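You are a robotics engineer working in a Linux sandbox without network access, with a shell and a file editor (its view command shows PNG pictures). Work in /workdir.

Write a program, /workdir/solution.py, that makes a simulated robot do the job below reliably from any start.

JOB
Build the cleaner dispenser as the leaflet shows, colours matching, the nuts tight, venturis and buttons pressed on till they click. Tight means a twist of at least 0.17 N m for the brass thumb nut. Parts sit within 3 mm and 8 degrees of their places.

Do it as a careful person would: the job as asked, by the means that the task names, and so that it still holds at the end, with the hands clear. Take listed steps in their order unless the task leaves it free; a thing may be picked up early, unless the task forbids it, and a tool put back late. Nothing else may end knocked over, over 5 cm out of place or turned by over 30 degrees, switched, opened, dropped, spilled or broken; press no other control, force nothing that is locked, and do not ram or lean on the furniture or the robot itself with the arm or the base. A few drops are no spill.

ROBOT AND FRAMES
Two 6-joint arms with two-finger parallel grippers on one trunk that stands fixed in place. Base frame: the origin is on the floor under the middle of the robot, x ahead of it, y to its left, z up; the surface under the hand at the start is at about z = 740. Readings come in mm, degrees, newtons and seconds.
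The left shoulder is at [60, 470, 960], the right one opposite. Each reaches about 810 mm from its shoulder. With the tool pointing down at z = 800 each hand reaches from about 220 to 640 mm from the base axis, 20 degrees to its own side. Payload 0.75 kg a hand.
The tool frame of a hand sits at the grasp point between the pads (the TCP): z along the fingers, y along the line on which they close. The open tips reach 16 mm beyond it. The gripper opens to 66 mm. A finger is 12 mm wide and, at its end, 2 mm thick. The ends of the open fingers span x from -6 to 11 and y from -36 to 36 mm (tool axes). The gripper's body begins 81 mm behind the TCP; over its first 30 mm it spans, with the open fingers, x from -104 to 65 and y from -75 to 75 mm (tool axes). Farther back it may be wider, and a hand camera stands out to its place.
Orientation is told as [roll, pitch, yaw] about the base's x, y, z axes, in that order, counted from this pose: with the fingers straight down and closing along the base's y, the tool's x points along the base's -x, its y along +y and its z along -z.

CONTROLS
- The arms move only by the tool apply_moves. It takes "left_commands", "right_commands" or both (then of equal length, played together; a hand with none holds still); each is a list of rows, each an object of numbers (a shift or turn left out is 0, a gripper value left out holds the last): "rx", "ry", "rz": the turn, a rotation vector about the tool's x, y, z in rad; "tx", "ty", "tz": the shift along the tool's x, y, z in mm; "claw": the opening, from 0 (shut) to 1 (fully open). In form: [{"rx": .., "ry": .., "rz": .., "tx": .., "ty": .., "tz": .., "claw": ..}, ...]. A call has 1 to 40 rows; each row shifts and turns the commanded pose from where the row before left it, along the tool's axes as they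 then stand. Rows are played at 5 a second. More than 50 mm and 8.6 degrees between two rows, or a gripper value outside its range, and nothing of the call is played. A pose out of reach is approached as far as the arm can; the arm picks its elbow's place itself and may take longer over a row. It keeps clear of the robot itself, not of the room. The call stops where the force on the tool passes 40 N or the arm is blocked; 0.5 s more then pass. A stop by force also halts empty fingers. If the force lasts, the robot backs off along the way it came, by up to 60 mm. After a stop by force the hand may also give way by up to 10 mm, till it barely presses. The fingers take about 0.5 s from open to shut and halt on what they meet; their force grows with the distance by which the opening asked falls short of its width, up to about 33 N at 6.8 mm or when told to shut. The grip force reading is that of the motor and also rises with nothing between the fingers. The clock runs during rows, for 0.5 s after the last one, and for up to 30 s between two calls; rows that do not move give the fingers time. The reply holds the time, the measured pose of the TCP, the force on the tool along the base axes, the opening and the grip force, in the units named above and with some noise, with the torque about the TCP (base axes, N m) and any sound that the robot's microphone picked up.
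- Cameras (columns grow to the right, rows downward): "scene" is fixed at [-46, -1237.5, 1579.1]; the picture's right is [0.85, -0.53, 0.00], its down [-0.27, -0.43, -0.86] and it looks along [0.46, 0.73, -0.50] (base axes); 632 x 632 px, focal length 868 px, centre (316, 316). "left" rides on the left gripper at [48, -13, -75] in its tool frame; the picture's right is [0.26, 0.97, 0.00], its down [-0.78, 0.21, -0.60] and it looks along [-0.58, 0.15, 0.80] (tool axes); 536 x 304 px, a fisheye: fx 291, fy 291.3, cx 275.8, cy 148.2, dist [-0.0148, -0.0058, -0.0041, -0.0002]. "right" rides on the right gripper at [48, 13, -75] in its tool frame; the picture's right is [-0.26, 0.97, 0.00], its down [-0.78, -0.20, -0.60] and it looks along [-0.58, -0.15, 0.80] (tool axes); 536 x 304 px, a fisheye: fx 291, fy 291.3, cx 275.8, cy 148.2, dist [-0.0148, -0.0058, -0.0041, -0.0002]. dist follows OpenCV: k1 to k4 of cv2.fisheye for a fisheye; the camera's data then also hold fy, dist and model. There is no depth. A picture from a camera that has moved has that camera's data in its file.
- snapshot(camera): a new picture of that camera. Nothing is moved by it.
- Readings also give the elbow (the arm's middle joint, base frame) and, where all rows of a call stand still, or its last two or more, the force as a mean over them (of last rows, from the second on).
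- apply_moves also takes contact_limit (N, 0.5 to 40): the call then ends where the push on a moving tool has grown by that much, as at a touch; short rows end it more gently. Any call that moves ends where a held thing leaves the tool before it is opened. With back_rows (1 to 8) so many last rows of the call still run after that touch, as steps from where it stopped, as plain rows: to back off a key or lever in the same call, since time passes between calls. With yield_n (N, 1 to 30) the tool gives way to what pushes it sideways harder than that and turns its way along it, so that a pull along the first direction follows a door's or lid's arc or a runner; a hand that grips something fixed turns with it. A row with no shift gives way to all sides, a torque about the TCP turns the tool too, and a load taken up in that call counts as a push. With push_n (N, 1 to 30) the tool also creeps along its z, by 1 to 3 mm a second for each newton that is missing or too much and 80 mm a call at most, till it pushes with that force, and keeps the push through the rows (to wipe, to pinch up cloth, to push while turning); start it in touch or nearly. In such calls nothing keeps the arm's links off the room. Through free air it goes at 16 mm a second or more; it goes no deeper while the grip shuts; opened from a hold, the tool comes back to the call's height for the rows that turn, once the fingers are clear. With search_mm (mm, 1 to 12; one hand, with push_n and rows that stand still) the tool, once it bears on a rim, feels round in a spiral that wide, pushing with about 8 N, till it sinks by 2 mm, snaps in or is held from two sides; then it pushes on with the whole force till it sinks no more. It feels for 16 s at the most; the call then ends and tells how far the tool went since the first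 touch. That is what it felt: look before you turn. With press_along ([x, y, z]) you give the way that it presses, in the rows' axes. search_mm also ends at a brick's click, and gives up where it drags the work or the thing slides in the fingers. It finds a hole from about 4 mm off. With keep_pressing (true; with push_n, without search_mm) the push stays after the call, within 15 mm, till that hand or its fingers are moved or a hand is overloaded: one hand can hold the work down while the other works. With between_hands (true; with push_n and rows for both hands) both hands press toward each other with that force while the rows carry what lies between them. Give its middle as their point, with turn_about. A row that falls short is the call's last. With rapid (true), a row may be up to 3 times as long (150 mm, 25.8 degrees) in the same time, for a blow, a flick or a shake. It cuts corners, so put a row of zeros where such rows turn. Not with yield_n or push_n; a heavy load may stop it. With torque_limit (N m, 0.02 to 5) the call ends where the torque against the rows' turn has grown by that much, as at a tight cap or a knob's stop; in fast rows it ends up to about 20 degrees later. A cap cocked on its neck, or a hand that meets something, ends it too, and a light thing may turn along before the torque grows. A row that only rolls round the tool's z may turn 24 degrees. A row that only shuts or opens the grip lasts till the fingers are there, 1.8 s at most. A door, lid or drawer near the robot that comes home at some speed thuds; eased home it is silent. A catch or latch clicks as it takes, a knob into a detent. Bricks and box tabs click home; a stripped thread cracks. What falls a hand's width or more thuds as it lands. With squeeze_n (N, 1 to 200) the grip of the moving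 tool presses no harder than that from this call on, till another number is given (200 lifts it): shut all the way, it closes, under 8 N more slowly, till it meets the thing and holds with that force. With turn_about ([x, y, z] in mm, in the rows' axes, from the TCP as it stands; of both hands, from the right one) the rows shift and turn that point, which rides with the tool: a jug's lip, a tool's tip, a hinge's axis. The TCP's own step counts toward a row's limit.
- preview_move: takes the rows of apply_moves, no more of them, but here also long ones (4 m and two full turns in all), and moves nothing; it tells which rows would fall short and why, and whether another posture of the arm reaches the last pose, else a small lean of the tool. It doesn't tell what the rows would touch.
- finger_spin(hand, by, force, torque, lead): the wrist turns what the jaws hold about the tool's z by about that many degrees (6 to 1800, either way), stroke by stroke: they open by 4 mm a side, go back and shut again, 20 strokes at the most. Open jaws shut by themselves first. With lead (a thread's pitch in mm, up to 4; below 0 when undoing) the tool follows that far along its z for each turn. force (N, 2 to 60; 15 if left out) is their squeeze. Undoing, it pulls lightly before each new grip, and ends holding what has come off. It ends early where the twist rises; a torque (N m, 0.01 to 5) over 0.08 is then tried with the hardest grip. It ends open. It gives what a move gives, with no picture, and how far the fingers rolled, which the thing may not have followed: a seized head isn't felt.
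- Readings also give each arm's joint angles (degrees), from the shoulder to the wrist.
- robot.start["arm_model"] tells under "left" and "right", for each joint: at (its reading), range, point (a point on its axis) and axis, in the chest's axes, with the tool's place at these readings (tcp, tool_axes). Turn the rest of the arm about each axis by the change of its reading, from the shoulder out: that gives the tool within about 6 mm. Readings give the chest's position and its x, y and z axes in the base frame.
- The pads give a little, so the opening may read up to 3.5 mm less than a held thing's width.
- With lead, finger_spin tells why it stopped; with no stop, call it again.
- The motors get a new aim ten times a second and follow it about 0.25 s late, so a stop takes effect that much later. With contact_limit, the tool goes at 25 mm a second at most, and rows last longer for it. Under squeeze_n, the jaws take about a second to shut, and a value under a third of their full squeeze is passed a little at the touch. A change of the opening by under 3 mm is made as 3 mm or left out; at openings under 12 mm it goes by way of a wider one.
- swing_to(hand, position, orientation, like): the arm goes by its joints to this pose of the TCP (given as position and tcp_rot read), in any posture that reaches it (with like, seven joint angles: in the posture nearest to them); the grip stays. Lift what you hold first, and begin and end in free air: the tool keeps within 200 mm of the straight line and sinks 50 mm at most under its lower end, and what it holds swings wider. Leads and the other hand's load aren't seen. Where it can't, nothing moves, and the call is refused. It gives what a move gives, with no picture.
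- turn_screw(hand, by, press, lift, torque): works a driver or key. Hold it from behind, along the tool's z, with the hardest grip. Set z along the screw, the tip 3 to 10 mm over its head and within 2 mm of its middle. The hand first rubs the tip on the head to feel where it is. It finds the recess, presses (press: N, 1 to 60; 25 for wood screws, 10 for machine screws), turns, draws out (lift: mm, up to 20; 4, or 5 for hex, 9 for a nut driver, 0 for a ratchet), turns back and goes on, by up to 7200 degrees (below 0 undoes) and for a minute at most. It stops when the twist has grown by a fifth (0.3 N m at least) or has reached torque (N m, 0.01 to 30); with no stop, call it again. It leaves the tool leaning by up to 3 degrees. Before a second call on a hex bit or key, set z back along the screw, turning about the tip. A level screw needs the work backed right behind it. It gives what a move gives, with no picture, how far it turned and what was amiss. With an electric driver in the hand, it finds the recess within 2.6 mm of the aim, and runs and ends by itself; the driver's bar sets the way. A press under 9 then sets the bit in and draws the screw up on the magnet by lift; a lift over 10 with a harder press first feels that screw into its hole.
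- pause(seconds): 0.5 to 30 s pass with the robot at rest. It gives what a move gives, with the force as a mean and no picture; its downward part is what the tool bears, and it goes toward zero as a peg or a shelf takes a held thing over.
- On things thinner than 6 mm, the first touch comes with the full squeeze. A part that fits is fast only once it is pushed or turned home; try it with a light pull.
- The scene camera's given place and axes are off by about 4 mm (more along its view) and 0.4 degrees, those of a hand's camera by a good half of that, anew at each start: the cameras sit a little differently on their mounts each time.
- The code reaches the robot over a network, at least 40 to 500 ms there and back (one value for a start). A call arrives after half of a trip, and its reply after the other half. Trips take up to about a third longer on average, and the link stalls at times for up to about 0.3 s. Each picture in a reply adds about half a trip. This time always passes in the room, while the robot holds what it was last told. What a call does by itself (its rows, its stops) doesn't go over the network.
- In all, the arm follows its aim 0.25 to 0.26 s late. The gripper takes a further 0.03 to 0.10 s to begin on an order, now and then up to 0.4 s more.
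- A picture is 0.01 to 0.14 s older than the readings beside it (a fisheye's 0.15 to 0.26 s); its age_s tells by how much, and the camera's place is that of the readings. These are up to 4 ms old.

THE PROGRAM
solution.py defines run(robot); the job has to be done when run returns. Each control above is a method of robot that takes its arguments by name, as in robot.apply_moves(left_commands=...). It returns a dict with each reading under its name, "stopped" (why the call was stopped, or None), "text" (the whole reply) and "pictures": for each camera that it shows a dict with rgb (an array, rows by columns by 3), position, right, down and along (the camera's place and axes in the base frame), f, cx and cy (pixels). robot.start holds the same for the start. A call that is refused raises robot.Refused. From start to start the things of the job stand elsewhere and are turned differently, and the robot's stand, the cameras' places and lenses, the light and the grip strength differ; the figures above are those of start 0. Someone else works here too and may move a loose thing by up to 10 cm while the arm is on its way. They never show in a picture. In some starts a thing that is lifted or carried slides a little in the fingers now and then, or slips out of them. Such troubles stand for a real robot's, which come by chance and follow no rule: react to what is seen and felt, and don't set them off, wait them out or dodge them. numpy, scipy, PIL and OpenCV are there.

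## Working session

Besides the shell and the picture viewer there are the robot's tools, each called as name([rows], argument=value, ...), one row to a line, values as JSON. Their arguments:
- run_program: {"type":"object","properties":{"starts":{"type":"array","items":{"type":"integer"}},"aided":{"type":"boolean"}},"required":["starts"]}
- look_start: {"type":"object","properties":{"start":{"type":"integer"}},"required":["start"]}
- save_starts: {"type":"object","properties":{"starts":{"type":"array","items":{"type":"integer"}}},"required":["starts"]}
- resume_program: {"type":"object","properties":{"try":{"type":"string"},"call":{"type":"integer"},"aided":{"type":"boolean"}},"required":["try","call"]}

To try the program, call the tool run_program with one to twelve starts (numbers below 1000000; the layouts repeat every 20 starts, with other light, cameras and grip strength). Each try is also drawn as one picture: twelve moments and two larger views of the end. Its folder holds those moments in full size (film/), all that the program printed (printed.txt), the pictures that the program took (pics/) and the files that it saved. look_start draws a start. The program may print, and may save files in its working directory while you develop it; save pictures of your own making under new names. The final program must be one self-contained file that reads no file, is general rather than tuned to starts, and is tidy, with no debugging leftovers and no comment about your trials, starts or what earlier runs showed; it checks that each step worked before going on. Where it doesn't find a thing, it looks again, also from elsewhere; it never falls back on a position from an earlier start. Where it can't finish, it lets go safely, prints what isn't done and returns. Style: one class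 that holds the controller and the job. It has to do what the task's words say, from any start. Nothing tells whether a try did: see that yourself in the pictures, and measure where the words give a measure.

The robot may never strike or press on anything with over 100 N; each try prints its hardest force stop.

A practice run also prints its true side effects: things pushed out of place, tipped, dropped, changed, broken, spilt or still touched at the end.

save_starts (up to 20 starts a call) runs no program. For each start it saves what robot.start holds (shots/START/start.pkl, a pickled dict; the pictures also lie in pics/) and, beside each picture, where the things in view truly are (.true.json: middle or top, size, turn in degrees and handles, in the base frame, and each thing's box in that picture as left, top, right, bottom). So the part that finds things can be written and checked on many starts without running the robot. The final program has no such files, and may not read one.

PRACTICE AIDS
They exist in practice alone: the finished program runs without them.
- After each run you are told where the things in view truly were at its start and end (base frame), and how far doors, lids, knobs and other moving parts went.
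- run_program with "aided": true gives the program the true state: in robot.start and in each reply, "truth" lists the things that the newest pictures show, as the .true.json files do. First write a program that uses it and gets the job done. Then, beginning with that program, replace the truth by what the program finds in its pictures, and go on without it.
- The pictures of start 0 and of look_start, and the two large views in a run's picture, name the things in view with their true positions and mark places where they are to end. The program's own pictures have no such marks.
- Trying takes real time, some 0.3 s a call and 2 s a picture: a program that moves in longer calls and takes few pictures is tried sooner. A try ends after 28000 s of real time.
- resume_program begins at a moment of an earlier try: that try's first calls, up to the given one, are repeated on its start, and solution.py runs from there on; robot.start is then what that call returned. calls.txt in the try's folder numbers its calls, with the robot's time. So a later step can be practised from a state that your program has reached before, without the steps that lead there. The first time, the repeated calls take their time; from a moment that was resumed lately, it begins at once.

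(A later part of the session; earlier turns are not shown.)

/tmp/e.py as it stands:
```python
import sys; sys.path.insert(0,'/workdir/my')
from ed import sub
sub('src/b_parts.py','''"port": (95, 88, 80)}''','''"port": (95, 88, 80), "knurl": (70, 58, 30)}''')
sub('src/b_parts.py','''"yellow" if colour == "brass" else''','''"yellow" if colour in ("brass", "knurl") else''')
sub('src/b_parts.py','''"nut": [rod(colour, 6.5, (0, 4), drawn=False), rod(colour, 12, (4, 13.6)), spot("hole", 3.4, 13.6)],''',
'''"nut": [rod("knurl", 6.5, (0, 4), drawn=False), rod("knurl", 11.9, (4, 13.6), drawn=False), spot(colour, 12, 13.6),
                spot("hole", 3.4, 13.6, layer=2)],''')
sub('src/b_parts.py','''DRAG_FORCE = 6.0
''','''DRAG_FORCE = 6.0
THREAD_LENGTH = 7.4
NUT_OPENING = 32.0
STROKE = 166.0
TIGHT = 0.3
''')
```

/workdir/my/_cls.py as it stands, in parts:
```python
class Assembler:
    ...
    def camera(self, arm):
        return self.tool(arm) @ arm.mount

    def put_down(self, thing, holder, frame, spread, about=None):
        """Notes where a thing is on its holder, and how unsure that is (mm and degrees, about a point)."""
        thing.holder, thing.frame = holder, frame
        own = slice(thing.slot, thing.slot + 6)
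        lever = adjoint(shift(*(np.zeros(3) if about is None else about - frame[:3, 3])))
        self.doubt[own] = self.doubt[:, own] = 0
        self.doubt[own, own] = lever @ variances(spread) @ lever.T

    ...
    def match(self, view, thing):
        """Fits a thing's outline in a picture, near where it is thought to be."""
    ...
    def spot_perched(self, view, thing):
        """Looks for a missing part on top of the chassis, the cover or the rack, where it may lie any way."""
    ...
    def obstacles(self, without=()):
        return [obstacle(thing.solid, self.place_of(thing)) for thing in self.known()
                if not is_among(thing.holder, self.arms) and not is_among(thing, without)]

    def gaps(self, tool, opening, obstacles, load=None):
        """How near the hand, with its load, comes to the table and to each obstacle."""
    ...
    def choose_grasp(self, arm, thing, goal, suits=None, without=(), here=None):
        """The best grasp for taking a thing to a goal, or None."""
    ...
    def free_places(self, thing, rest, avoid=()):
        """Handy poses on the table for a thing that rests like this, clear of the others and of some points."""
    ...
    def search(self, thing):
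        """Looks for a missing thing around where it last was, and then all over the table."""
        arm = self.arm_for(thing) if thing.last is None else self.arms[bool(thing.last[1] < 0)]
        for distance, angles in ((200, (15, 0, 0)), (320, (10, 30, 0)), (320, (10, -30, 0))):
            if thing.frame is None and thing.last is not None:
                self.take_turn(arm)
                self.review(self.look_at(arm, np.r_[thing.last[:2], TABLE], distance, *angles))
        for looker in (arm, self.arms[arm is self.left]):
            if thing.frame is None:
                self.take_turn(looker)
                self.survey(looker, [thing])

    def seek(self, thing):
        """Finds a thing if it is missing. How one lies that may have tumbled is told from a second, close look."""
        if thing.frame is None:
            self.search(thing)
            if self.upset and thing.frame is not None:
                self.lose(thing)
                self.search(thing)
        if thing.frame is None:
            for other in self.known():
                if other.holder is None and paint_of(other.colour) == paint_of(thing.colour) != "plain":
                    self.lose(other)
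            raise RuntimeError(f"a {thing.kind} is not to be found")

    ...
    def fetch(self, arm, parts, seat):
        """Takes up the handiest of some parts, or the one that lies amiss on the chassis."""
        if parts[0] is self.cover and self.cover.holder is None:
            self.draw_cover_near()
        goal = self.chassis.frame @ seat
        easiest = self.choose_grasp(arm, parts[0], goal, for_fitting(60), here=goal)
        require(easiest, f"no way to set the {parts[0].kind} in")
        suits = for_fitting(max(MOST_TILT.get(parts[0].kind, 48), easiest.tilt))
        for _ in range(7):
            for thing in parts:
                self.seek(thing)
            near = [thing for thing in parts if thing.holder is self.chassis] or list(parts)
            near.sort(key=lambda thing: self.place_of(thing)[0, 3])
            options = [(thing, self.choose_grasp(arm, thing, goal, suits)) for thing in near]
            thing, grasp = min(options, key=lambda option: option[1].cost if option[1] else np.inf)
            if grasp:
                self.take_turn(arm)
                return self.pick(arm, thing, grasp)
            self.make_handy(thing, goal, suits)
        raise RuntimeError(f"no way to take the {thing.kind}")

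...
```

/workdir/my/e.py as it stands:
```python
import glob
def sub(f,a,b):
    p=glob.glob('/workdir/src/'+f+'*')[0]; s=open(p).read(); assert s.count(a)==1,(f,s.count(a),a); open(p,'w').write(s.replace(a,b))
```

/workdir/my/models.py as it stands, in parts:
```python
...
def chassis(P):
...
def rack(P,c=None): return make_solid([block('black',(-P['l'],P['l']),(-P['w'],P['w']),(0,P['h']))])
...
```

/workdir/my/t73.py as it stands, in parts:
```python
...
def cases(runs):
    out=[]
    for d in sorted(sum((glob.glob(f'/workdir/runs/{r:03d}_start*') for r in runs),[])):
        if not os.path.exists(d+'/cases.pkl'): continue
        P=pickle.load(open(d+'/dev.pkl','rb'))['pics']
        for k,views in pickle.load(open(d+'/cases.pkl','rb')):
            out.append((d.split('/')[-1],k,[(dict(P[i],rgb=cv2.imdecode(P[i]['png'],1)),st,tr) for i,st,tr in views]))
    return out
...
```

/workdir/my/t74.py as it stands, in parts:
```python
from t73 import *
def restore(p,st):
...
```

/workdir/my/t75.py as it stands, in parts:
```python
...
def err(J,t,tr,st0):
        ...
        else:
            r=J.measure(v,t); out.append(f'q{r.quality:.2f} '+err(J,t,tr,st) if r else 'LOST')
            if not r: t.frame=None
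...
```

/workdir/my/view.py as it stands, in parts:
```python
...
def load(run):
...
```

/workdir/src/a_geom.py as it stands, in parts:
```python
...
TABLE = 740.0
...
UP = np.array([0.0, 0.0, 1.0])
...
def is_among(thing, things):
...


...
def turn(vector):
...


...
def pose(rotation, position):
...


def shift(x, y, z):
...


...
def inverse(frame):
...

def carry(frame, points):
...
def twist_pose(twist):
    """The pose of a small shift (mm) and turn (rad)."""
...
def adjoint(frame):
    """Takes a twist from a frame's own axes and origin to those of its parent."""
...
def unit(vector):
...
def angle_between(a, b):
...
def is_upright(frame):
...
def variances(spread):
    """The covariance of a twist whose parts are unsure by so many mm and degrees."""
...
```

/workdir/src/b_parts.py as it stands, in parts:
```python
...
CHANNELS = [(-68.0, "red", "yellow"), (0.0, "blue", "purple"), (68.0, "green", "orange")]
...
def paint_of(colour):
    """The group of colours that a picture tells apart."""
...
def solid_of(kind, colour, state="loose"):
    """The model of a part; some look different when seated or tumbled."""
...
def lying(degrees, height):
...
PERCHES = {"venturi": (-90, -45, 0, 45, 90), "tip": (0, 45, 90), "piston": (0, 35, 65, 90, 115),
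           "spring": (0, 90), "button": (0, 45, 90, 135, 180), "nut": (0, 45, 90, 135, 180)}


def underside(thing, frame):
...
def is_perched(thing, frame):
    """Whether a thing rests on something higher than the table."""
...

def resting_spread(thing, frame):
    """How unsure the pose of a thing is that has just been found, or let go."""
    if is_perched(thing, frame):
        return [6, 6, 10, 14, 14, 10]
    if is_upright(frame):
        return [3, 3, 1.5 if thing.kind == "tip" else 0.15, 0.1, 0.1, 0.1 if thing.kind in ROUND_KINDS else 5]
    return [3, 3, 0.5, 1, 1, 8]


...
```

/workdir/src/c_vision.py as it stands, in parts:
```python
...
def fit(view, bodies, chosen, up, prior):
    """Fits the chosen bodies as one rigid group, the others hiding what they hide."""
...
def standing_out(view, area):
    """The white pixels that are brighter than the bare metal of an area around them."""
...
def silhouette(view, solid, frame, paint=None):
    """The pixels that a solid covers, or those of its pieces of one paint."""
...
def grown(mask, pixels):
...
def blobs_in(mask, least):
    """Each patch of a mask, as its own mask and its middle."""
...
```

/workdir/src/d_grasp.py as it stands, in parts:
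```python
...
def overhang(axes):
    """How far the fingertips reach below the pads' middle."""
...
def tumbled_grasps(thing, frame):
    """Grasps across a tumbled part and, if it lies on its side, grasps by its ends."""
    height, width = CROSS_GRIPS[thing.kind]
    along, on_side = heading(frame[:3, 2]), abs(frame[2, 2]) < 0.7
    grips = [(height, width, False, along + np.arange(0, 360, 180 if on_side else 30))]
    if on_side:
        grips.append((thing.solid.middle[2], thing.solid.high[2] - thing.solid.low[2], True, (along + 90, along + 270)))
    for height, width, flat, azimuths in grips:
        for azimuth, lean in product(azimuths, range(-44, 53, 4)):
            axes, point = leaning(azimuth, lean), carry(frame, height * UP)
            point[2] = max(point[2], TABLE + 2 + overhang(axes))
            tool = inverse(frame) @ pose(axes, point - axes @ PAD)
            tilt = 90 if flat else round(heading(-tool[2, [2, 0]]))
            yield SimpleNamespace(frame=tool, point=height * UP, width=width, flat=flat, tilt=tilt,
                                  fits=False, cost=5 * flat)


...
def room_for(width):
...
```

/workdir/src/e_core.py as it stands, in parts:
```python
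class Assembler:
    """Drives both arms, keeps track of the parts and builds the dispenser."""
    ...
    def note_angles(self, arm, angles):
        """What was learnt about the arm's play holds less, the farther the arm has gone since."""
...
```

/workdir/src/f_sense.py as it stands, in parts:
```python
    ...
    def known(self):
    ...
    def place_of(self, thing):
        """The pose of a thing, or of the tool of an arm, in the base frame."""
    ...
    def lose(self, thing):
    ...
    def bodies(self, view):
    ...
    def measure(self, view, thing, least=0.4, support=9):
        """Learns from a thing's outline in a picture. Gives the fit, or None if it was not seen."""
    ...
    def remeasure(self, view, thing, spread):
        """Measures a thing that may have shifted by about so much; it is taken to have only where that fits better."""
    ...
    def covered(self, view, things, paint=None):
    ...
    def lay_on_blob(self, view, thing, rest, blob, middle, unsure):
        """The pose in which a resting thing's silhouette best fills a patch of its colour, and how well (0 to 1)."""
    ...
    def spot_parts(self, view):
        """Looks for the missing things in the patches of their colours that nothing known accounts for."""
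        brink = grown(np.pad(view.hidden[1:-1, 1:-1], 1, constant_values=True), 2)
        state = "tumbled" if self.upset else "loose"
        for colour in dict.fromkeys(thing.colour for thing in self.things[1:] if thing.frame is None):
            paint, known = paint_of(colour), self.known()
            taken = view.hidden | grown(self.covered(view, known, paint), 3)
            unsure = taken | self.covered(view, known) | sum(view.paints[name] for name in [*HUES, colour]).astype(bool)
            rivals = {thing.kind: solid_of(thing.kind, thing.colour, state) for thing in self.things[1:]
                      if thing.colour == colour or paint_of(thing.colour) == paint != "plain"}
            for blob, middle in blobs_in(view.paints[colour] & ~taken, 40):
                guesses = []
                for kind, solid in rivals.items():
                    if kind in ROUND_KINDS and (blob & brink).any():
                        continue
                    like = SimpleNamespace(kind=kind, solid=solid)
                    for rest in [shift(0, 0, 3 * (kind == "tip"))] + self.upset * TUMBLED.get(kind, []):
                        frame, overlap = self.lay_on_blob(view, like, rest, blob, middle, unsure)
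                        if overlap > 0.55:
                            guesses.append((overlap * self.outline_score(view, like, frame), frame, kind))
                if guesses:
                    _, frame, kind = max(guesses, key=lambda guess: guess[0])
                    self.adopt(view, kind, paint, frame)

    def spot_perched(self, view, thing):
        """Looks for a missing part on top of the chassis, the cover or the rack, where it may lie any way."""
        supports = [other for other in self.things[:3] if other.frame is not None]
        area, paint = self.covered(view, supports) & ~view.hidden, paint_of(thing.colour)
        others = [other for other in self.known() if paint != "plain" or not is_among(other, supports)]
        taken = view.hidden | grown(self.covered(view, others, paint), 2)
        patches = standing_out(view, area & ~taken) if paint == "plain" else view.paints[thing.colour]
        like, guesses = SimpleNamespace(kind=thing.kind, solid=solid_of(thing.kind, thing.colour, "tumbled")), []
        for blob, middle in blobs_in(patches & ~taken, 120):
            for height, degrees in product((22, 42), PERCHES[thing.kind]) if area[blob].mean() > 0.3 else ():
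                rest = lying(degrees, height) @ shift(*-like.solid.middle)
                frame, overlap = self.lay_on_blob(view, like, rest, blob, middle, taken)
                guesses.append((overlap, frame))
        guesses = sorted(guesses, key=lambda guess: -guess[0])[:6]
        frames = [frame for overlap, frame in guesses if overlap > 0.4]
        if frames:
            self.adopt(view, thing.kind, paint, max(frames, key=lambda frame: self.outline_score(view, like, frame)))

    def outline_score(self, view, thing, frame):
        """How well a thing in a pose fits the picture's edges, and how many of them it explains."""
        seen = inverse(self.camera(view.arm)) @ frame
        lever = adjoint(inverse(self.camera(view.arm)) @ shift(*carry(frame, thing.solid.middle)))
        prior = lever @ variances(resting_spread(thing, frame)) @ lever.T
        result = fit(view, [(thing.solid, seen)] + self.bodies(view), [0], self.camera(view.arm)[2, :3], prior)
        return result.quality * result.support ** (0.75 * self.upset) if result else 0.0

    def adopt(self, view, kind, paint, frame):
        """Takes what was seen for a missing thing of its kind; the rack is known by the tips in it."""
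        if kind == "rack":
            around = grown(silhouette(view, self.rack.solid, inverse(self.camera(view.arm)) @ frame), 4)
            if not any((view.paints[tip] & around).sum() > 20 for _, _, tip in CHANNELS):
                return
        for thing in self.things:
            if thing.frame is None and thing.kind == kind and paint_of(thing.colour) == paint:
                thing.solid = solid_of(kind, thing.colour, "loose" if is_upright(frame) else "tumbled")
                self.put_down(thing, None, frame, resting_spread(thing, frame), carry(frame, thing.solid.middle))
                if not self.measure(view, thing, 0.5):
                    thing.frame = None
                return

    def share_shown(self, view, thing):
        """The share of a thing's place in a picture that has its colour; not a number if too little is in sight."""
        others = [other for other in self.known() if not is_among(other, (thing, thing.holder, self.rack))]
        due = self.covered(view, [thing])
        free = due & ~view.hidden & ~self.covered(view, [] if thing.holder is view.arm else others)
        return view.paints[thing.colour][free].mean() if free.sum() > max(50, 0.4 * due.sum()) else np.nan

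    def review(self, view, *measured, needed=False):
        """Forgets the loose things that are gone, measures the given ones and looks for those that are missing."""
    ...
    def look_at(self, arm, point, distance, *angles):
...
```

```bash
cd /workdir/my; cat > t76.py <<'EOF'
from t75 import *
C=cases([64])
for n in (0,5,8,15,20,18,10):
    name,k,views=C[n]
    for p,st,tr in views[:2]:
        J,v=restore(p,st); t=J.things[k]
        got=[]
        lob=J.lay_on_blob
        def lay(view,like,rest,*a):
            f,o=lob(view,like,rest,*a)
            if o>.3: got.append((o,f,like))
            return f,o
        J.lay_on_blob=lay; J.adopt=lambda *a:None
        J.spot_perched(v,t); print(n,t.kind)
        for o,f,like in sorted(got,key=lambda g:-g[0])[:10]:
            d=J.doubt.copy(); A=copy.deepcopy(J.arms); t.solid=like.solid
            J.put_down(t,None,f,resting_spread(t,f),carry(f,t.solid.middle)); e0=err(J,t,tr,st); r=J.match(v,t)
            if r:
                F=J.camera(v.arm); t.frame=F@twist_pose(r.twist)@inverse(F)@f
            print(f'   {o:.2f}',e0,'->',r and (f'q{r.quality:.2f} s{r.support:.0f} sur{r.surprise:.0f} '+err(J,t,tr,st))); t.frame=None
EOF
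python3 t76.py | cut -c1-110
```

```text
0 venturi
   0.49 [19. -5.  4.] tilt 45/90 -> q0.31 s17 sur2 [19. -1.  4.] tilt 45/90
   0.49 [-0. -7.  4.] tilt 45/90 -> q0.31 s17 sur1 [ 1. -5.  4.] tilt 45/90
   0.43 [-15.  15.  24.] tilt 45/90 -> q0.53 s35 sur2 [-11.  13.  15.] tilt 39/90
   0.42 [ 6. -7.  4.] tilt 0/90 -> q0.47 s34 sur2 [3. 1. 3.] tilt 2/90
   0.41 [12. -3.  4.] tilt 90/90 -> q0.36 s21 sur1 [12.  1. 11.] tilt 93/90
   0.40 [-13.  16.  24.] tilt 45/90 -> q0.37 s21 sur1 [-16.  20.  23.] tilt 41/90
   0.39 [7. 2. 4.] tilt 90/90 -> q0.36 s20 sur4 [-4.  6. -4.] tilt 95/90
   0.36 [ 3. 17. 24.] tilt 90/90 -> q0.38 s23 sur2 [ 1. 20. 30.] tilt 104/90
   0.33 [-3. 25. 24.] tilt 90/90 -> q0.39 s32 sur2 [-2. 33. 22.] tilt 92/90
0 venturi
   0.53 [ 2. -5.  4.] tilt 45/90 -> q0.29 s20 sur6 [-5. -0.  4.] tilt 45/90
   0.50 [ 3. -4.  4.] tilt 90/90 -> q0.35 s21 sur2 [-2.  1.  0.] tilt 81/90
   0.48 [-2.  2.  4.] tilt 90/90 -> q0.85 s60 sur0 [-1. -0.  0.] tilt 89/90
   0.47 [12. -0.  4.] tilt 0/90 -> q0.60 s56 sur1 [6. 3. 0.] tilt 4/90
   0.33 [-23. -10.  24.] tilt 45/90 -> q0.42 s28 sur3 [-19.   0.  27.] tilt 50/90
5 venturi
   0.50 [-16.   5.  -2.] tilt 45/10 -> q0.31 s34 sur2 [-15.  12.   0.] tilt 51/10
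   0.49 [-23.  -1.  -2.] tilt 90/10 -> q0.35 s31 sur4 [-24.  11.   1.] tilt 83/10
   0.47 [-4. 10. 24.] tilt 90/90 -> q0.35 s30 sur1 [-23.   7.  -1.] tilt 87/10
   0.47 [  0. -10.   4.] tilt 90/90 -> q0.35 s26 sur1 [-4. -6.  5.] tilt 88/90
   0.46 [ 29. -25.   4.] tilt 45/90 -> q0.37 s33 sur2 [ 26. -22.   4.] tilt 45/90
   0.46 [ 10. -15.   4.] tilt 90/90 -> q0.40 s31 sur4 [ -5. -12. -17.] tilt 95/10
   0.46 [-20.   0.  -2.] tilt 0/10 -> q0.51 s57 sur12 [0. 4. 1.] tilt 7/10
   0.45 [-4. -3. -2.] tilt 45/10 -> q0.30 s34 sur0 [-2.  0. -0.] tilt 47/10
   0.45 [ 10. -32. -22.] tilt 0/10 -> q0.75 s92 sur27 [ 0. -3. -1.] tilt 9/10
   0.41 [ 16. -36. -22.] tilt 45/10 -> q0.30 s27 sur5 [ 11. -32. -22.] tilt 46/10
5 venturi
   0.41 [ -4. -20.   4.] tilt 45/90 -> q0.30 s23 sur15 [-15. -19.   4.] tilt 45/90
   0.35 [12. -8.  4.] tilt 0/90 -> q0.52 s48 sur6 [3. 6. 3.] tilt 7/90
8 venturi
   0.70 [ 8. -9. -5.] tilt 45/55 -> q0.45 s43 sur8 [ 1. -7. -5.] tilt 46/55
   0.67 [ 18. -12.  -5.] tilt 45/55 -> q0.42 s38 sur5 [ 14. -10.  -5.] tilt 46/55
   0.66 [ 7. -5. -5.] tilt 90/55 -> q0.47 s39 sur3 [  4.  -6. -12.] tilt 95/55
   0.65 [-1. 10. 15.] tilt 45/55 -> q0.49 s60 sur2 [-7.  6.  8.] tilt 49/55
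   0.65 [  8. -13.  -5.] tilt 0/55 -> q0.32 s34 sur2 [ 9. -5.  5.] tilt 9/55
   0.65 [  4. -14.  -5.] tilt 90/55 -> q0.45 s34 sur1 [ 4. -9.  2.] tilt 82/55
   0.63 [ 3.  9. 15.] tilt 45/55 -> q0.49 s62 sur1 [ 3.  6. 10.] tilt 48/55
   0.58 [-2.  5. 15.] tilt 0/55 -> q0.39 s50 sur2 [-4.  2. 10.] tilt 10/55
   0.53 [-8.  4. 15.] tilt 90/55 -> q0.48 s50 sur0 [-9.  3. 13.] tilt 87/55
   0.53 [-6. 11. 15.] tilt 90/55 -> q0.44 s46 sur5 [3. 7. 5.] tilt 100/55
8 venturi
   0.65 [24. -2. -5.] tilt 90/55 -> q0.44 s29 sur1 [21. -1. -1.] tilt 82/55
   0.65 [23. -4. -5.] tilt 45/55 -> q0.49 s38 sur9 [16. -2. -5.] tilt 47/55
   0.63 [12. -2. -5.] tilt 90/55 -> q0.52 s34 sur1 [ 8. -1. -2.] tilt 83/55
   0.60 [25. -9. -5.] tilt 0/55 -> q0.33 s37 sur10 [18.  3. 13.] tilt 23/55
   0.60 [13. -4. -5.] tilt 45/55 -> q0.49 s47 sur13 [ 3. -3. -5.] tilt 46/55
   0.55 [ 8.  4. 15.] tilt 90/55 -> q0.49 s43 sur3 [-0.  6. 13.] tilt 77/55
   0.55 [ 4.  2. 15.] tilt 45/55 -> q0.61 s65 sur8 [12.  0.  6.] tilt 52/55
   0.53 [-1. -1. 15.] tilt 0/55 -> q0.48 s56 sur6 [-0. -6.  3.] tilt 15/55
   0.53 [-5.  4. 15.] tilt 45/55 -> q0.82 s89 sur9 [ 0. -0.  1.] tilt 54/55
   0.53 [-5.  5. 15.] tilt 90/55 -> q0.63 s53 sur7 [-1.  1.  1.] tilt 87/55
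15 venturi
   0.70 [  4. -13.  -9.] tilt 45/59 -> q0.49 s29 sur4 [ -1. -15.  -9.] tilt 45/59
   0.63 [  7. -14.  -9.] tilt 45/59 -> q0.45 s27 sur2 [  9. -11.  -9.] tilt 45/59
   0.61 [  7. -20.  -9.] tilt 0/59 -> q0.47 s34 sur3 [  4. -23. -14.] tilt 10/59
   0.60 [  7. -20.  -9.] tilt 90/59 -> q0.50 s24 sur4 [  3. -21. -11.] tilt 84/59
   0.60 [-9.  5. 11.] tilt 45/59 -> q0.53 s36 sur2 [-9.  2.  7.] tilt 45/59
   0.59 [ 5. -9. -9.] tilt 90/59 -> q0.50 s33 sur5 [  1.  -8. -11.] tilt 77/59
   0.57 [-1.  7. 11.] tilt 45/59 -> q0.45 s34 sur0 [-2.  7. 10.] tilt 45/59
   0.50 [-5. -1. 11.] tilt 0/59 -> q0.40 s34 sur2 [-10.  -5.   6.] tilt 9/59
   0.48 [-5.  7. 11.] tilt 90/59 -> q0.44 s38 sur4 [ 0. -0.  0.] tilt 95/59
   0.44 [-2. 11. 11.] tilt 90/59 -> q0.35 s31 sur1 [-4. 14.  8.] tilt 80/59
15 venturi
   0.64 [24. -3. -9.] tilt 45/59 -> q0.50 s33 sur1 [23. -1. -9.] tilt 45/59
   0.61 [11. -5. -9.] tilt 45/59 -> q0.47 s32 sur1 [10. -4. -9.] tilt 46/59
   0.59 [21. -7. -9.] tilt 0/59 -> q0.37 s30 sur4 [11. -3.  6.] tilt 8/59
   0.56 [19. -0. -9.] tilt 90/59 -> q0.47 s32 sur2 [13.  1. -4.] tilt 75/59
   0.55 [ 9. -2. -9.] tilt 90/59 -> q0.50 s31 sur3 [  5.  -4. -13.] tilt 82/59
   0.54 [ 5.  4. 11.] tilt 45/59 -> q0.41 s39 sur2 [7. 1. 5.] tilt 46/59
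   0.51 [-9.  2. 11.] tilt 45/59 -> q0.78 s47 sur14 [-1. -1.  2.] tilt 56/59
   0.51 [ 9.  1. 11.] tilt 90/59 -> q0.42 s34 sur2 [5. 3. 3.] tilt 90/59
   0.48 [-4.  2. 11.] tilt 90/59 -> q0.38 s29 sur2 [-10.   4.   6.] tilt 87/59
   0.48 [-7. -2. 11.] tilt 0/59 -> q0.38 s34 sur4 [-11.  -6.   3.] tilt 14/59
20 venturi
   0.50 [ 10. -11.  -4.] tilt 45/50 -> q0.39 s38 sur4 [  2.  -5. -13.] tilt 34/50
   0.50 [  6. -13.  -4.] tilt 90/50 -> q0.51 s33 sur3 [  2.  -7. -10.] tilt 102/50
   0.48 [ 17. -20.  -4.] tilt 90/50 -> q0.44 s37 sur1 [ 15. -19.  -2.] tilt 80/50
   0.47 [  8. -11.  -4.] tilt 0/50 -> q0.40 s45 sur2 [  2.  -6. -10.] tilt 8/50
   0.46 [ 22. -32. -24.] tilt 90/50 -> q0.55 s16 sur3 [ 20. -30. -24.] tilt 111/50
   0.46 [ 27. -32. -24.] tilt 45/50 -> q0.37 s11 sur2 [ 30. -35. -24.] tilt 45/50
   0.44 [ 37. -43. -24.] tilt 90/50 -> q0.37 s31 sur2 [ 39. -38. -11.] tilt 82/50
   0.44 [ 40. -30.  -4.] tilt 45/50 -> q0.30 s30 sur0 [ 40. -32.  -3.] tilt 46/50
   0.43 [ 26. -32. -24.] tilt 0/50 -> q0.29 s22 sur11 [ 10. -19. -23.] tilt 3/50
   0.40 [72. 24.  4.] tilt 45/90 -> q0.41 s13 sur12 [80. 21.  4.] tilt 45/90
20 venturi
   0.71 [14. -2. -4.] tilt 0/50 -> q0.43 s47 sur1 [13. -2. -0.] tilt 13/50
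   0.62 [11.  5. -4.] tilt 90/50 -> q0.52 s38 sur3 [  7.   3. -19.] tilt 91/50
   0.61 [22.  3. -4.] tilt 90/50 -> q0.48 s47 sur1 [18.  4.  2.] tilt 86/50
   0.59 [ 29.  -1. -24.] tilt 90/50 -> q0.56 s34 sur5 [ 14.   1. -26.] tilt 93/50
   0.59 [ 45.  -9. -24.] tilt 0/50 -> q0.50 s23 sur4 [ 36. -12. -37.] tilt 4/50
   0.59 [ 31.  -3. -24.] tilt 45/50 -> q0.46 s26 sur0 [ 29.  -3. -24.] tilt 45/50
   0.58 [13.  2. -4.] tilt 45/50 -> q0.40 s42 sur4 [ 19.   0. -11.] tilt 50/50
   0.58 [24.  1. -4.] tilt 45/50 -> q0.39 s42 sur1 [25. -2. -3.] tilt 50/50
   0.57 [ 42.  -3. -24.] tilt 90/50 -> q0.45 s35 sur2 [ 43.  -3. -13.] tilt 79/50
   0.56 [ 45.  -5. -24.] tilt 45/50 -> q0.37 s14 sur2 [ 45.  -9. -24.] tilt 45/50
18 button
   0.73 [10. 13. -8.] tilt 180/55 -> q0.44 s20 sur1 [ 9.  9. -7.] tilt 174/55
   0.73 [ 9. 13. -8.] tilt 0/55 -> q0.52 s20 sur0 [10. 11. -9.] tilt 5/55
   0.72 [ 9. 13. -8.] tilt 90/55 -> q0.39 s15 sur1 [ 7.  9. -7.] tilt 89/55
   0.71 [ 9. 13. -8.] tilt 135/55 -> q0.32 s13 sur0 [ 9. 11. -8.] tilt 135/55
   0.57 [ 26.  35. -28.] tilt 90/55 -> q0.45 s13 sur2 [ 26.  28. -23.] tilt 80/55
   0.56 [ 26.  36. -28.] tilt 135/55 -> q0.46 s16 sur6 [ 18.  21. -16.] tilt 118/55
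   0.54 [ 24.  34. -28.] tilt 0/55 -> q0.43 s15 sur6 [ 18.  21. -16.] tilt 3/55
   0.54 [ 26.  33. -28.] tilt 180/55 -> q0.37 s16 sur3 [ 19.  28. -19.] tilt 166/55
   0.48 [10. 11. -8.] tilt 45/55 -> q0.29 s15 sur2 [ 6.  7. -3.] tilt 56/55
   0.37 [ 22.  34. -28.] tilt 45/55 -> q0.26 s7 sur4 [ 18.  27. -21.] tilt 30/55
18 button
   0.54 [ 2. 12. -8.] tilt 0/55 -> q0.30 s12 sur2 [-0.  5. -7.] tilt 14/55
   0.54 [ 5. 12. -8.] tilt 90/55 -> q0.28 s10 sur3 [13.  4. -8.] tilt 84/55
   0.54 [ 2. 12. -8.] tilt 180/55 -> q0.24 s12 sur2 [-0.  4. -5.] tilt 166/55
   0.53 [ 4. 14. -8.] tilt 135/55 -> q0.08 s4 sur2 [-4. 12. -9.] tilt 123/55
   0.53 [ 2. 13. -8.] tilt 45/55 -> q0.25 s7 sur1 [-0.  8. -8.] tilt 40/55
   0.50 [  6.  33. -28.] tilt 90/55 -> q0.28 s7 sur5 [ 15.  25. -26.] tilt 97/55
   0.50 [  5.  35. -28.] tilt 180/55 -> q0.38 s11 sur5 [ 17.  29. -29.] tilt 172/55
   0.50 [  6.  33. -28.] tilt 0/55 -> q0.30 s9 sur8 [ 20.  28. -29.] tilt 12/55
   0.48 [  5.  35. -28.] tilt 135/55 -> q0.14 s4 sur1 [ -0.  34. -27.] tilt 127/55
10 piston
   0.41 [-2. -3.  2.] tilt 65/90 -> q0.60 s25 sur2 [-1. -0.  2.] tilt 65/90
   0.38 [-5. -2.  2.] tilt 115/90 -> q0.61 s36 sur2 [-1.  5.  8.] tilt 111/90
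   0.35 [-5. -2.  2.] tilt 90/90 -> q0.70 s41 sur2 [ 1. -0.  2.] tilt 88/90
10 piston
   0.92 [ 8. -1.  2.] tilt 65/90 -> q0.74 s39 sur1 [ 6. -1.  2.] tilt 65/90
   0.92 [ 1. -0.  2.] tilt 90/90 -> q0.66 s40 sur0 [ 1. -1. -0.] tilt 92/90
   0.86 [-3.  8. 22.] tilt 65/90 -> q0.75 s40 sur13 [ 4. -2. -1.] tilt 74/90
   0.84 [ 0. -0.  2.] tilt 115/90 -> q0.66 s47 sur6 [-0. -1.  1.] tilt 92/90
   0.72 [-9.  8. 22.] tilt 115/90 -> q0.55 s40 sur7 [-5.  3.  9.] tilt 100/90
   0.72 [-10.   8.  22.] tilt 90/90 -> q0.66 s47 sur9 [-1. -0.  3.] tilt 92/90
   0.53 [19. -2. 22.] tilt 0/90 -> q0.23 s24 sur1 [20.  1. 26.] tilt 10/90
   0.53 [ 26. -10.   2.] tilt 0/90 -> q0.20 s13 sur2 [30. -7.  2.] tilt 0/90
   0.48 [4. 0. 2.] tilt 35/90 -> q0.24 s11 sur1 [ 3. -1.  2.] tilt 35/90
   0.36 [-9.  9. 22.] tilt 35/90 -> q0.28 s12 sur2 [-5.  5. 16.] tilt 46/90
```

```bash
cd /workdir; python3 - <<'EOF'
import sys,re; sys.path.insert(0,'my')
from e import sub
s=open('src/f_sense.py').read()
a=s.index('    def spot_perched('); b=s.index('    def adopt(')
s=s[:a]+'''    def spot_perched(self, view, thing):
        """Looks for a missing part on top of the chassis, the cover or the rack, where it may lie any way."""
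        supports = [other for other in self.things[:3] if other.frame is not None]
        area, paint = self.covered(view, supports) & ~view.hidden, paint_of(thing.colour)
        others = [other for other in self.known() if paint != "plain" or not is_among(other, supports)]
        taken = view.hidden | grown(self.covered(view, others, paint), 2)
        patches = standing_out(view, area & ~taken) if paint == "plain" else view.paints[thing.colour]
        like, tries = SimpleNamespace(kind=thing.kind, solid=solid_of(thing.kind, thing.colour, "tumbled")), []
        for blob, middle in blobs_in(patches & ~taken, 120):
            for height, degrees in product((22, 42), PERCHES[thing.kind]) if area[blob].mean() > 0.3 else ():
                rest = lying(degrees, height) @ shift(*-like.solid.middle)
                frame, overlap = self.lay_on_blob(view, like, rest, blob, middle, taken)
                if overlap > 0.35:
                    tries.append(self.try_pose(view, like, frame))
        if tries:
            eye, dice = self.camera(view.arm)[:3, 3], np.random.default_rng(0)
            for choice in range(PERCH_TRIES, 0, -1):
                tries.sort(key=lambda one: -one[0])
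                _, frame = tries[dice.integers(min(len(tries), 1 + choice // 12))]
                tries.append(self.try_pose(view, like, jolted(like, frame, eye, dice)))
            self.adopt(view, thing.kind, paint, max(tries, key=lambda one: one[0])[1], 0.62)

    def try_pose(self, view, thing, frame):
        """How well a thing near a pose fits the picture's edges and how many it explains; and the pose that fits."""
        camera = self.camera(view.arm)
        lever = adjoint(inverse(camera) @ shift(*carry(frame, thing.solid.middle)))
        prior = lever @ variances(resting_spread(thing, frame)) @ lever.T
        result = fit(view, [(thing.solid, inverse(camera) @ frame)] + self.bodies(view), [0], camera[2, :3], prior)
        if result is None:
            return 0.0, frame
        score = result.quality * result.support ** (0.75 * self.upset)
        return score, camera @ twist_pose(result.twist) @ inverse(camera) @ frame

'''+s[b:]
open('src/f_sense.py','w').write(s)
sub('f_sense','overlap * self.outline_score(view, like, frame)','overlap * self.try_pose(view, like, frame)[0]')
sub('f_sense','def adopt(self, view, kind, paint, frame):','def adopt(self, view, kind, paint, frame, least=0.5):')
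sub('f_sense','if not self.measure(view, thing, 0.5):','if not self.measure(view, thing, least):')
sub('b_parts','''"nut": (0, 45, 90, 135, 180)}
''','''"nut": (0, 45, 90, 135, 180)}
PERCH_TRIES = 90
''')
sub('b_parts','''def resting_spread(''','''def jolted(thing, frame, eye, dice):
    """A pose turned a little by chance, and shifted along the line of sight."""
    middle = carry(frame, thing.solid.middle)
    moved = middle + dice.normal(0, 9) * unit(middle - eye) + dice.normal(0, 2, 3)
    return pose(turn(dice.normal(0, 0.3, 3)), moved) @ shift(*-middle) @ frame


def resting_spread(''')
EOF
cd my; sed -i 's/r=J.measure(v,t); out/r=J.remeasure(v,t,[3,3,5,5,5,5]); out/' t75.py; python3 t75.py "[64]"
```

```text
0 venturi none | found [-0. -0. -0.] tilt 89/90 q0.85 | q0.85 [-1. -0.  0.] tilt 89/90 14s
1 venturi found [ 1. -2. -1.] tilt 0/0 q0.88 | q0.88 [ 1. -1.  0.] tilt 0/0 | q0.85 [ 1. -1.  0.] tilt 0/0 7s
2 piston found [-1.  2.  3.] tilt 38/37 q0.70 | q0.74 [-0.  0.  1.] tilt 37/37 | q0.44 [0. 0. 1.] tilt 37/37 6s
3 button found [-6. -8.  6.] tilt 81/62 q0.77 | q0.55 [-1. -1.  4.] tilt 74/62 | q0.45 [-0.  0.  4.] tilt 74/62 6s
4 venturi found [-1. -0. -0.] tilt 88/90 q0.86 | q0.86 [-1.  0.  1.] tilt 88/90 | q0.82 [-1.  0.  0.] tilt 88/90 9s
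5 venturi found [-1. -0.  1.] tilt 9/10 q0.82 | q0.84 [-1.  0.  1.] tilt 9/10 | q0.83 [-1. -0.  1.] tilt 9/10 12s
6 piston none | none | none 1s
7 button found [1. 0. 0.] tilt 56/124 q0.81 | q0.78 [ 0. -0.  1.] tilt 57/124 | q0.85 [0. 0. 1.] tilt 54/124 7s
8 venturi found [ 0. -1.  1.] tilt 54/55 q0.78 | q0.82 [ 0. -0.  1.] tilt 54/55 | q0.81 [ 0. -0.  1.] tilt 54/55 10s
9 venturi found [-0.  0.  1.] tilt 66/67 q0.85 | q0.87 [ 0. -0.  1.] tilt 66/67 | q0.82 [ 0. -0.  0.] tilt 66/67 8s
10 piston found [ 1. -0.  2.] tilt 88/90 q0.72 | q0.66 [ 0. -1.  0.] tilt 91/90 | q0.53 [ 0. -1.  1.] tilt 91/90 4s
11 button found [ 2.  1. -0.] tilt 72/104 q0.65 | q0.76 [1. 1. 1.] tilt 73/104 | q0.62 [ 2.  0. -0.] tilt 80/104 8s
12 venturi found [ 1. -1. -1.] tilt 92/90 q0.80 | q0.83 [ 0. -0.  0.] tilt 92/90 | q0.71 [ 0. -1. -0.] tilt 92/90 9s
13 piston found [-0. -1.  1.] tilt 90/90 q0.65 | q0.72 [-0. -1.  0.] tilt 90/90 | q0.50 [-0. -1.  0.] tilt 90/90 7s
14 button none | none | found [ 7.  3. -4.] tilt 95/90 q0.73 15s
15 venturi found [ 4. -6. -4.] tilt 59/59 q0.82 | q0.85 [ 4. -2. -3.] tilt 59/59 | q0.75 [-0. -1.  1.] tilt 58/59 9s
16 venturi found [ 1. -1. -1.] tilt 66/67 q0.84 | q0.75 [ 1. -1. -0.] tilt 66/67 | q0.85 [ 1. -1. -0.] tilt 66/67 11s
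17 piston found [ 2. -1. -0.] tilt 42/52 q0.79 | q0.75 [ 4. -0. -2.] tilt 36/52 | q0.76 [ 1. -3. -3.] tilt 49/52 7s
18 button none | none | found [ 25.   6. -21.] tilt 41/55 q0.74 15s
19 venturi found [-0. -1. -1.] tilt 93/90 q0.76 | q0.75 [-1. -0.  0.] tilt 92/90 | q0.75 [-1. -0.  0.] tilt 92/90 10s
20 venturi none | found [ 5.  6. -3.] tilt 89/50 q0.66 | q0.61 [ 4.  6. -3.] tilt 92/50 21s
21 piston found [ 2. -1. -1.] tilt 93/90 q0.67 | q0.75 [1. 0. 0.] tilt 89/90 | q0.68 [ 0.  1. -0.] tilt 91/90 5s
22 button found [1. 3. 0.] tilt 128/121 q0.70 | q0.58 [-1.  1.  3.] tilt 128/121 | q0.72 [-1.  1.  2.] tilt 126/121 8s
```

```bash
cd /workdir; python3 - <<'EOF'
import sys,re; sys.path.insert(0,'my')
from e import sub
sub('f_sense','''        supports = [other for other in self.things[:3] if other.frame is not None]
        area, paint = self.covered(view, supports) & ~view.hidden, paint_of(thing.colour)
        others = [other for other in self.known() if paint != "plain" or not is_among(other, supports)]
''','''        area, paint = self.covered(view, self.supports()) & ~view.hidden, paint_of(thing.colour)
        others = [other for other in self.known() if paint != "plain" or not is_among(other, self.supports())]
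''')
sub('f_sense','''            self.adopt(view, thing.kind, paint, max(tries, key=lambda one: one[0])[1], 0.62)
''','''            _, frame = max(tries, key=lambda one: one[0])
            if is_perched(like, frame):
                self.accept(view, thing, frame, 0.62)
''')
sub('f_sense','''    def spot_perched(self''','''    def supports(self):
        return [thing for thing in (self.chassis, self.rack, self.cover) if thing.frame is not None]

    def is_buried(self, kind, frame):
        """Whether a part on the table would be under the chassis, the cover or the rack."""
        middle = carry(frame, solid_of(kind, "white").middle)
        return any((np.abs(carry(inverse(self.place_of(thing)), middle) - thing.solid.centre[0])
                    < thing.solid.half[0])[:2].all()
                   for thing in self.supports() if (thing.kind, kind, is_upright(frame)) != ("rack", "tip", True))

    def spot_perched(self''')
s=open('src/f_sense.py').read()
a=s.index('    def adopt('); b=s.index('    def share_shown(')
s=s[:a]+'''    def adopt(self, view, kind, paint, frame):
        """Takes what was seen for a missing thing of its kind; the rack is known by the tips in it."""
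        if kind == "rack":
            around = grown(silhouette(view, self.rack.solid, inverse(self.camera(view.arm)) @ frame), 4)
            if not any((view.paints[tip] & around).sum() > 20 for _, _, tip in CHANNELS):
                return
        for thing in self.things:
            if thing.frame is None and thing.kind == kind and paint_of(thing.colour) == paint:
                return None if self.is_buried(thing, frame) else self.accept(view, thing, frame, 0.5)

    def accept(self, view, thing, frame, least):
        """Notes where a missing thing is, if its outline fits there well enough."""
        thing.solid = solid_of(thing.kind, thing.colour, "loose" if is_upright(frame) else "tumbled")
        self.put_down(thing, None, frame, resting_spread(thing, frame), carry(frame, thing.solid.middle))
        if not self.measure(view, thing, least):
            thing.frame = None

'''+s[b:]
open('src/f_sense.py','w').write(s)
sub('f_sense','''    def is_buried(self, kind, frame):
        """Whether a part on the table would be under the chassis, the cover or the rack."""
        middle = carry(frame, solid_of(kind, "white").middle)
        return any((np.abs(carry(inverse(self.place_of(thing)), middle) - thing.solid.centre[0])
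                    < thing.solid.half[0])[:2].all()
                   for thing in self.supports() if (thing.kind, kind, is_upright(frame)) != ("rack", "tip", True))
''','''    def is_buried(self, thing, frame):
        """Whether a part on the table would be under the chassis, the cover or the rack."""
        for support in self.supports() if thing.kind in PERCHES else ():
            off = carry(inverse(self.place_of(support)) @ frame, thing.solid.middle) - support.solid.centre[0]
            if (np.abs(off) < support.solid.half[0])[:2].all():
                return not (support is self.rack and thing.kind == "tip" and is_upright(frame))
        return False
''')
sub('h_handle','''                self.review(self.look_at(arm, np.r_[thing.last[:2], TABLE], distance, *angles))
''','''                view = self.look_at(arm, np.r_[thing.last[:2], TABLE], distance, *angles)
                self.review(view)
                if thing.frame is None and self.upset and thing.kind in PERCHES:
                    self.spot_perched(view, thing)
                    self.confirm(arm, thing)
''')
sub('h_handle','''    def seek(self''','''    def confirm(self, arm, thing):
        """Measures a perched part from both sides, and forgets it unless it is seen there."""
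        for swerve in (35, -35):
            if thing.frame is not None:
                view = self.look_at(arm, carry(thing.frame, thing.solid.middle), 200, 12, swerve)
                self.measure(view, self.chassis)
                if not self.remeasure(view, thing, [3, 3, 5, 5, 5, 5]):
                    self.lose(thing)

    def seek(self''')
sub('h_handle','''            if self.upset and thing.frame is not None:
''','''            if self.upset and thing.frame is not None and not is_perched(thing, thing.frame):
''')
sub('d_grasp','''max(point[2], TABLE + 2 + overhang(axes))''','''max(point[2], floor + 2 + overhang(axes))''')
sub('d_grasp','''    grips = [(height, width, False''','''    floor = underside(thing, frame) if is_perched(thing, frame) else TABLE
    grips = [(height, width, False''')
sub('j_fit','''[thing for thing in parts if thing.holder is self.chassis] or list(parts)''','''[thing for thing in parts if is_perched(thing, self.place_of(thing))] or list(parts)''')
EOF
cat > my/t77.py <<'EOF'
from t75 import *
C=cases(eval(sys.argv[1])); out=[]
for n,(name,k,views) in enumerate(C):
    J,_=restore(*views[-1][:2]); t=J.things[k]
    for p,st,tr in views:
        _,v=restore(p,st); arm=v.arm=J.arms[p['cam']=='right']; J.note_angles(arm,p['angles']); J.measure(v,J.chassis)
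        if t.frame is None: J.spot_perched(v,t)
        elif not J.remeasure(v,t,[3,3,5,5,5,5]): t.frame=None
    if t.frame is not None: out.append((n,k,vars(J)))
pickle.dump(out,open(sys.argv[2],'wb'))
EOF
cat > my/t78.py <<'EOF'
from t75 import *
for n,k,st in pickle.load(open(sys.argv[1],'rb')):
    J=Assembler.__new__(Assembler); J.__dict__.update(st); t=J.things[k]; t0=time.time()
    places=list(islice(J.free_places(t,t.frame),15)); g=None
    for arm,place in product(J.arms,places):
        g=J.choose_grasp(arm,t,place)
        if g: break
    c=carry(inverse(J.chassis.frame)@t.frame,t.solid.middle)
    print(n,t.kind,r1(c),round(angle_between(t.frame[:3,2],UP)),g and (arm.hand,g.width,g.tilt,round(g.cost,1),r1(np.sort(J.gaps(t.frame@g.frame,room_for(g.width),J.obstacles([t])))[:2])),f'{time.time()-t0:.0f}s',flush=True)
EOF
cd my; python3 t77.py "[64]" perched.pkl; python3 t78.py perched.pkl
```

```text
0 venturi [-27.5, -14.1, 18.4] 89 ('left', np.float64(31.32000000000001), 90, np.float64(7.3), [3.9, 12.8]) 0s
1 venturi [108.5, -26.4, 24.5] 0 ('left', 17, 12, np.float64(10.4), [18.7, 29.7]) 0s
2 piston [22.6, 60.6, 39.4] 37 None 15s
3 button [-27.5, 66.3, 35.1] 74 None 5s
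4 venturi [104.3, -26.8, 18.4] 88 ('right', np.float64(31.32000000000001), 90, np.float64(26.2), [2.0, 11.0]) 1s
5 venturi [97.2, -4.3, 45.3] 9 ('left', 17, 16, np.float64(8.7), [17.4, 47.6]) 0s
7 button [7.9, -9.3, 25.6] 54 None 5s
8 venturi [-72.2, -15.9, 27.9] 54 ('left', 17, -58, np.float64(4.7), [6.9, 31.5]) 0s
9 venturi [73.5, -14.4, 31.4] 66 ('left', 17, 74, np.float64(5.5), [3.8, 27.7]) 0s
10 piston [39.9, -40.8, 20.5] 91 None 2s
11 button [21.0, -4.8, 23.7] 80 ('left', 30.7, 88, np.float64(4.9), [4.0, 17.5]) 0s
12 venturi [17.0, -22.3, 18.0] 92 ('left', np.float64(31.32000000000001), 90, np.float64(11.2), [2.2, 12.8]) 0s
13 piston [44.7, -20.5, 20.4] 90 ('left', np.float64(58.8), 90, np.float64(7.3), [5.2, 14.4]) 0s
15 venturi [-72.3, -16.3, 31.9] 58 ('left', 17, -62, np.float64(5.9), [6.3, 31.0]) 0s
16 venturi [-41.5, 7.7, 25.9] 66 ('left', np.float64(31.32000000000001), 90, np.float64(15.2), [2.3, 21.1]) 0s
17 piston [-24.7, 83.2, 31.8] 49 None 7s
18 button [-8.7, 72.3, 29.2] 41 ('left', 30.7, 16, np.float64(23.6), [1.2, 22.7]) 1s
19 venturi [-34.6, -1.2, 18.3] 92 None 3s
20 venturi [-115.6, 19.5, 42.8] 92 ('left', np.float64(31.32000000000001), 90, np.float64(6.2), [9.4, 42.4]) 0s
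21 piston [11.3, 70.4, 19.8] 91 None 4s
22 button [-32.8, 66.3, 31.4] 126 None 5s
```

```bash
cd /workdir; ls; ls my | tr '\n' ' '; echo; diff -rq src my/src_062; wc -l src/*; cmp solution.py my/solution_062.py && echo same
```

```text
my
pics
runs
shots
solution.py
src
start0
__pycache__ _cls.py a.png b.png ba.py bench.py build.py cam.py cases.pkl ch.pkl ch1.0.pkl ch1.6.pkl ch2.2.pkl clumsy.py dev.py dl.sh drops.py e.py ed.py hyp_53.102.pkl hyp_53.105.pkl i_job_rake.bak lg.sh lib.py lint.py masks.pkl mock.py models.py o1.txt o2.txt out.py perch_data.py perched.pkl pv.py qual.py rep.py scene_0.png scene_12.png scene_18.png scene_6.png sheet.py slides.py solution_054.py solution_058.py solution_062.py src_062 src_c11_before_tidy st.py stage.txt t1.py t10.py t11.py t12.py t13.py t14.py t15.py t16.py t17.py t18.py t19.py t2.py t20.py t21.py t22.py t23.py t3.py t30.py t31.py t32.py t33.py t4.py t40.py t41.py t42.py t4b.py t5.py t50.py t51.py t52.py t53.py t54.py t55.py t56.py t57.py t58.py t59.py t6.py t60.py t61.py t62.py t63.py t7.py t70.py t71.py t72.py t73.py t74.py t75.py t76.py t77.py t78.py t8.py t9.py tmp.py truth.py v.py view.py whole.py 
Files src/b_parts.py and my/src_062/b_parts.py differ
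Files src/c_vision.py and my/src_062/c_vision.py differ
Files src/d_arm.py and my/src_062/d_arm.py differ
Files src/d_grasp.py and my/src_062/d_grasp.py differ
Files src/f_sense.py and my/src_062/f_sense.py differ
Files src/h_handle.py and my/src_062/h_handle.py differ
Files src/j_fit.py and my/src_062/j_fit.py differ
   123 src/a_geom.py
   186 src/b_parts.py
   365 src/c_vision.py
   178 src/d_arm.py
   142 src/d_grasp.py
   142 src/e_core.py
   356 src/f_sense.py
    87 src/g_plan.py
   199 src/h_handle.py
   143 src/i_job.py
   178 src/j_fit.py
    48 src/k_nut.py
    25 src/l_build.py
  2172 total
same
```

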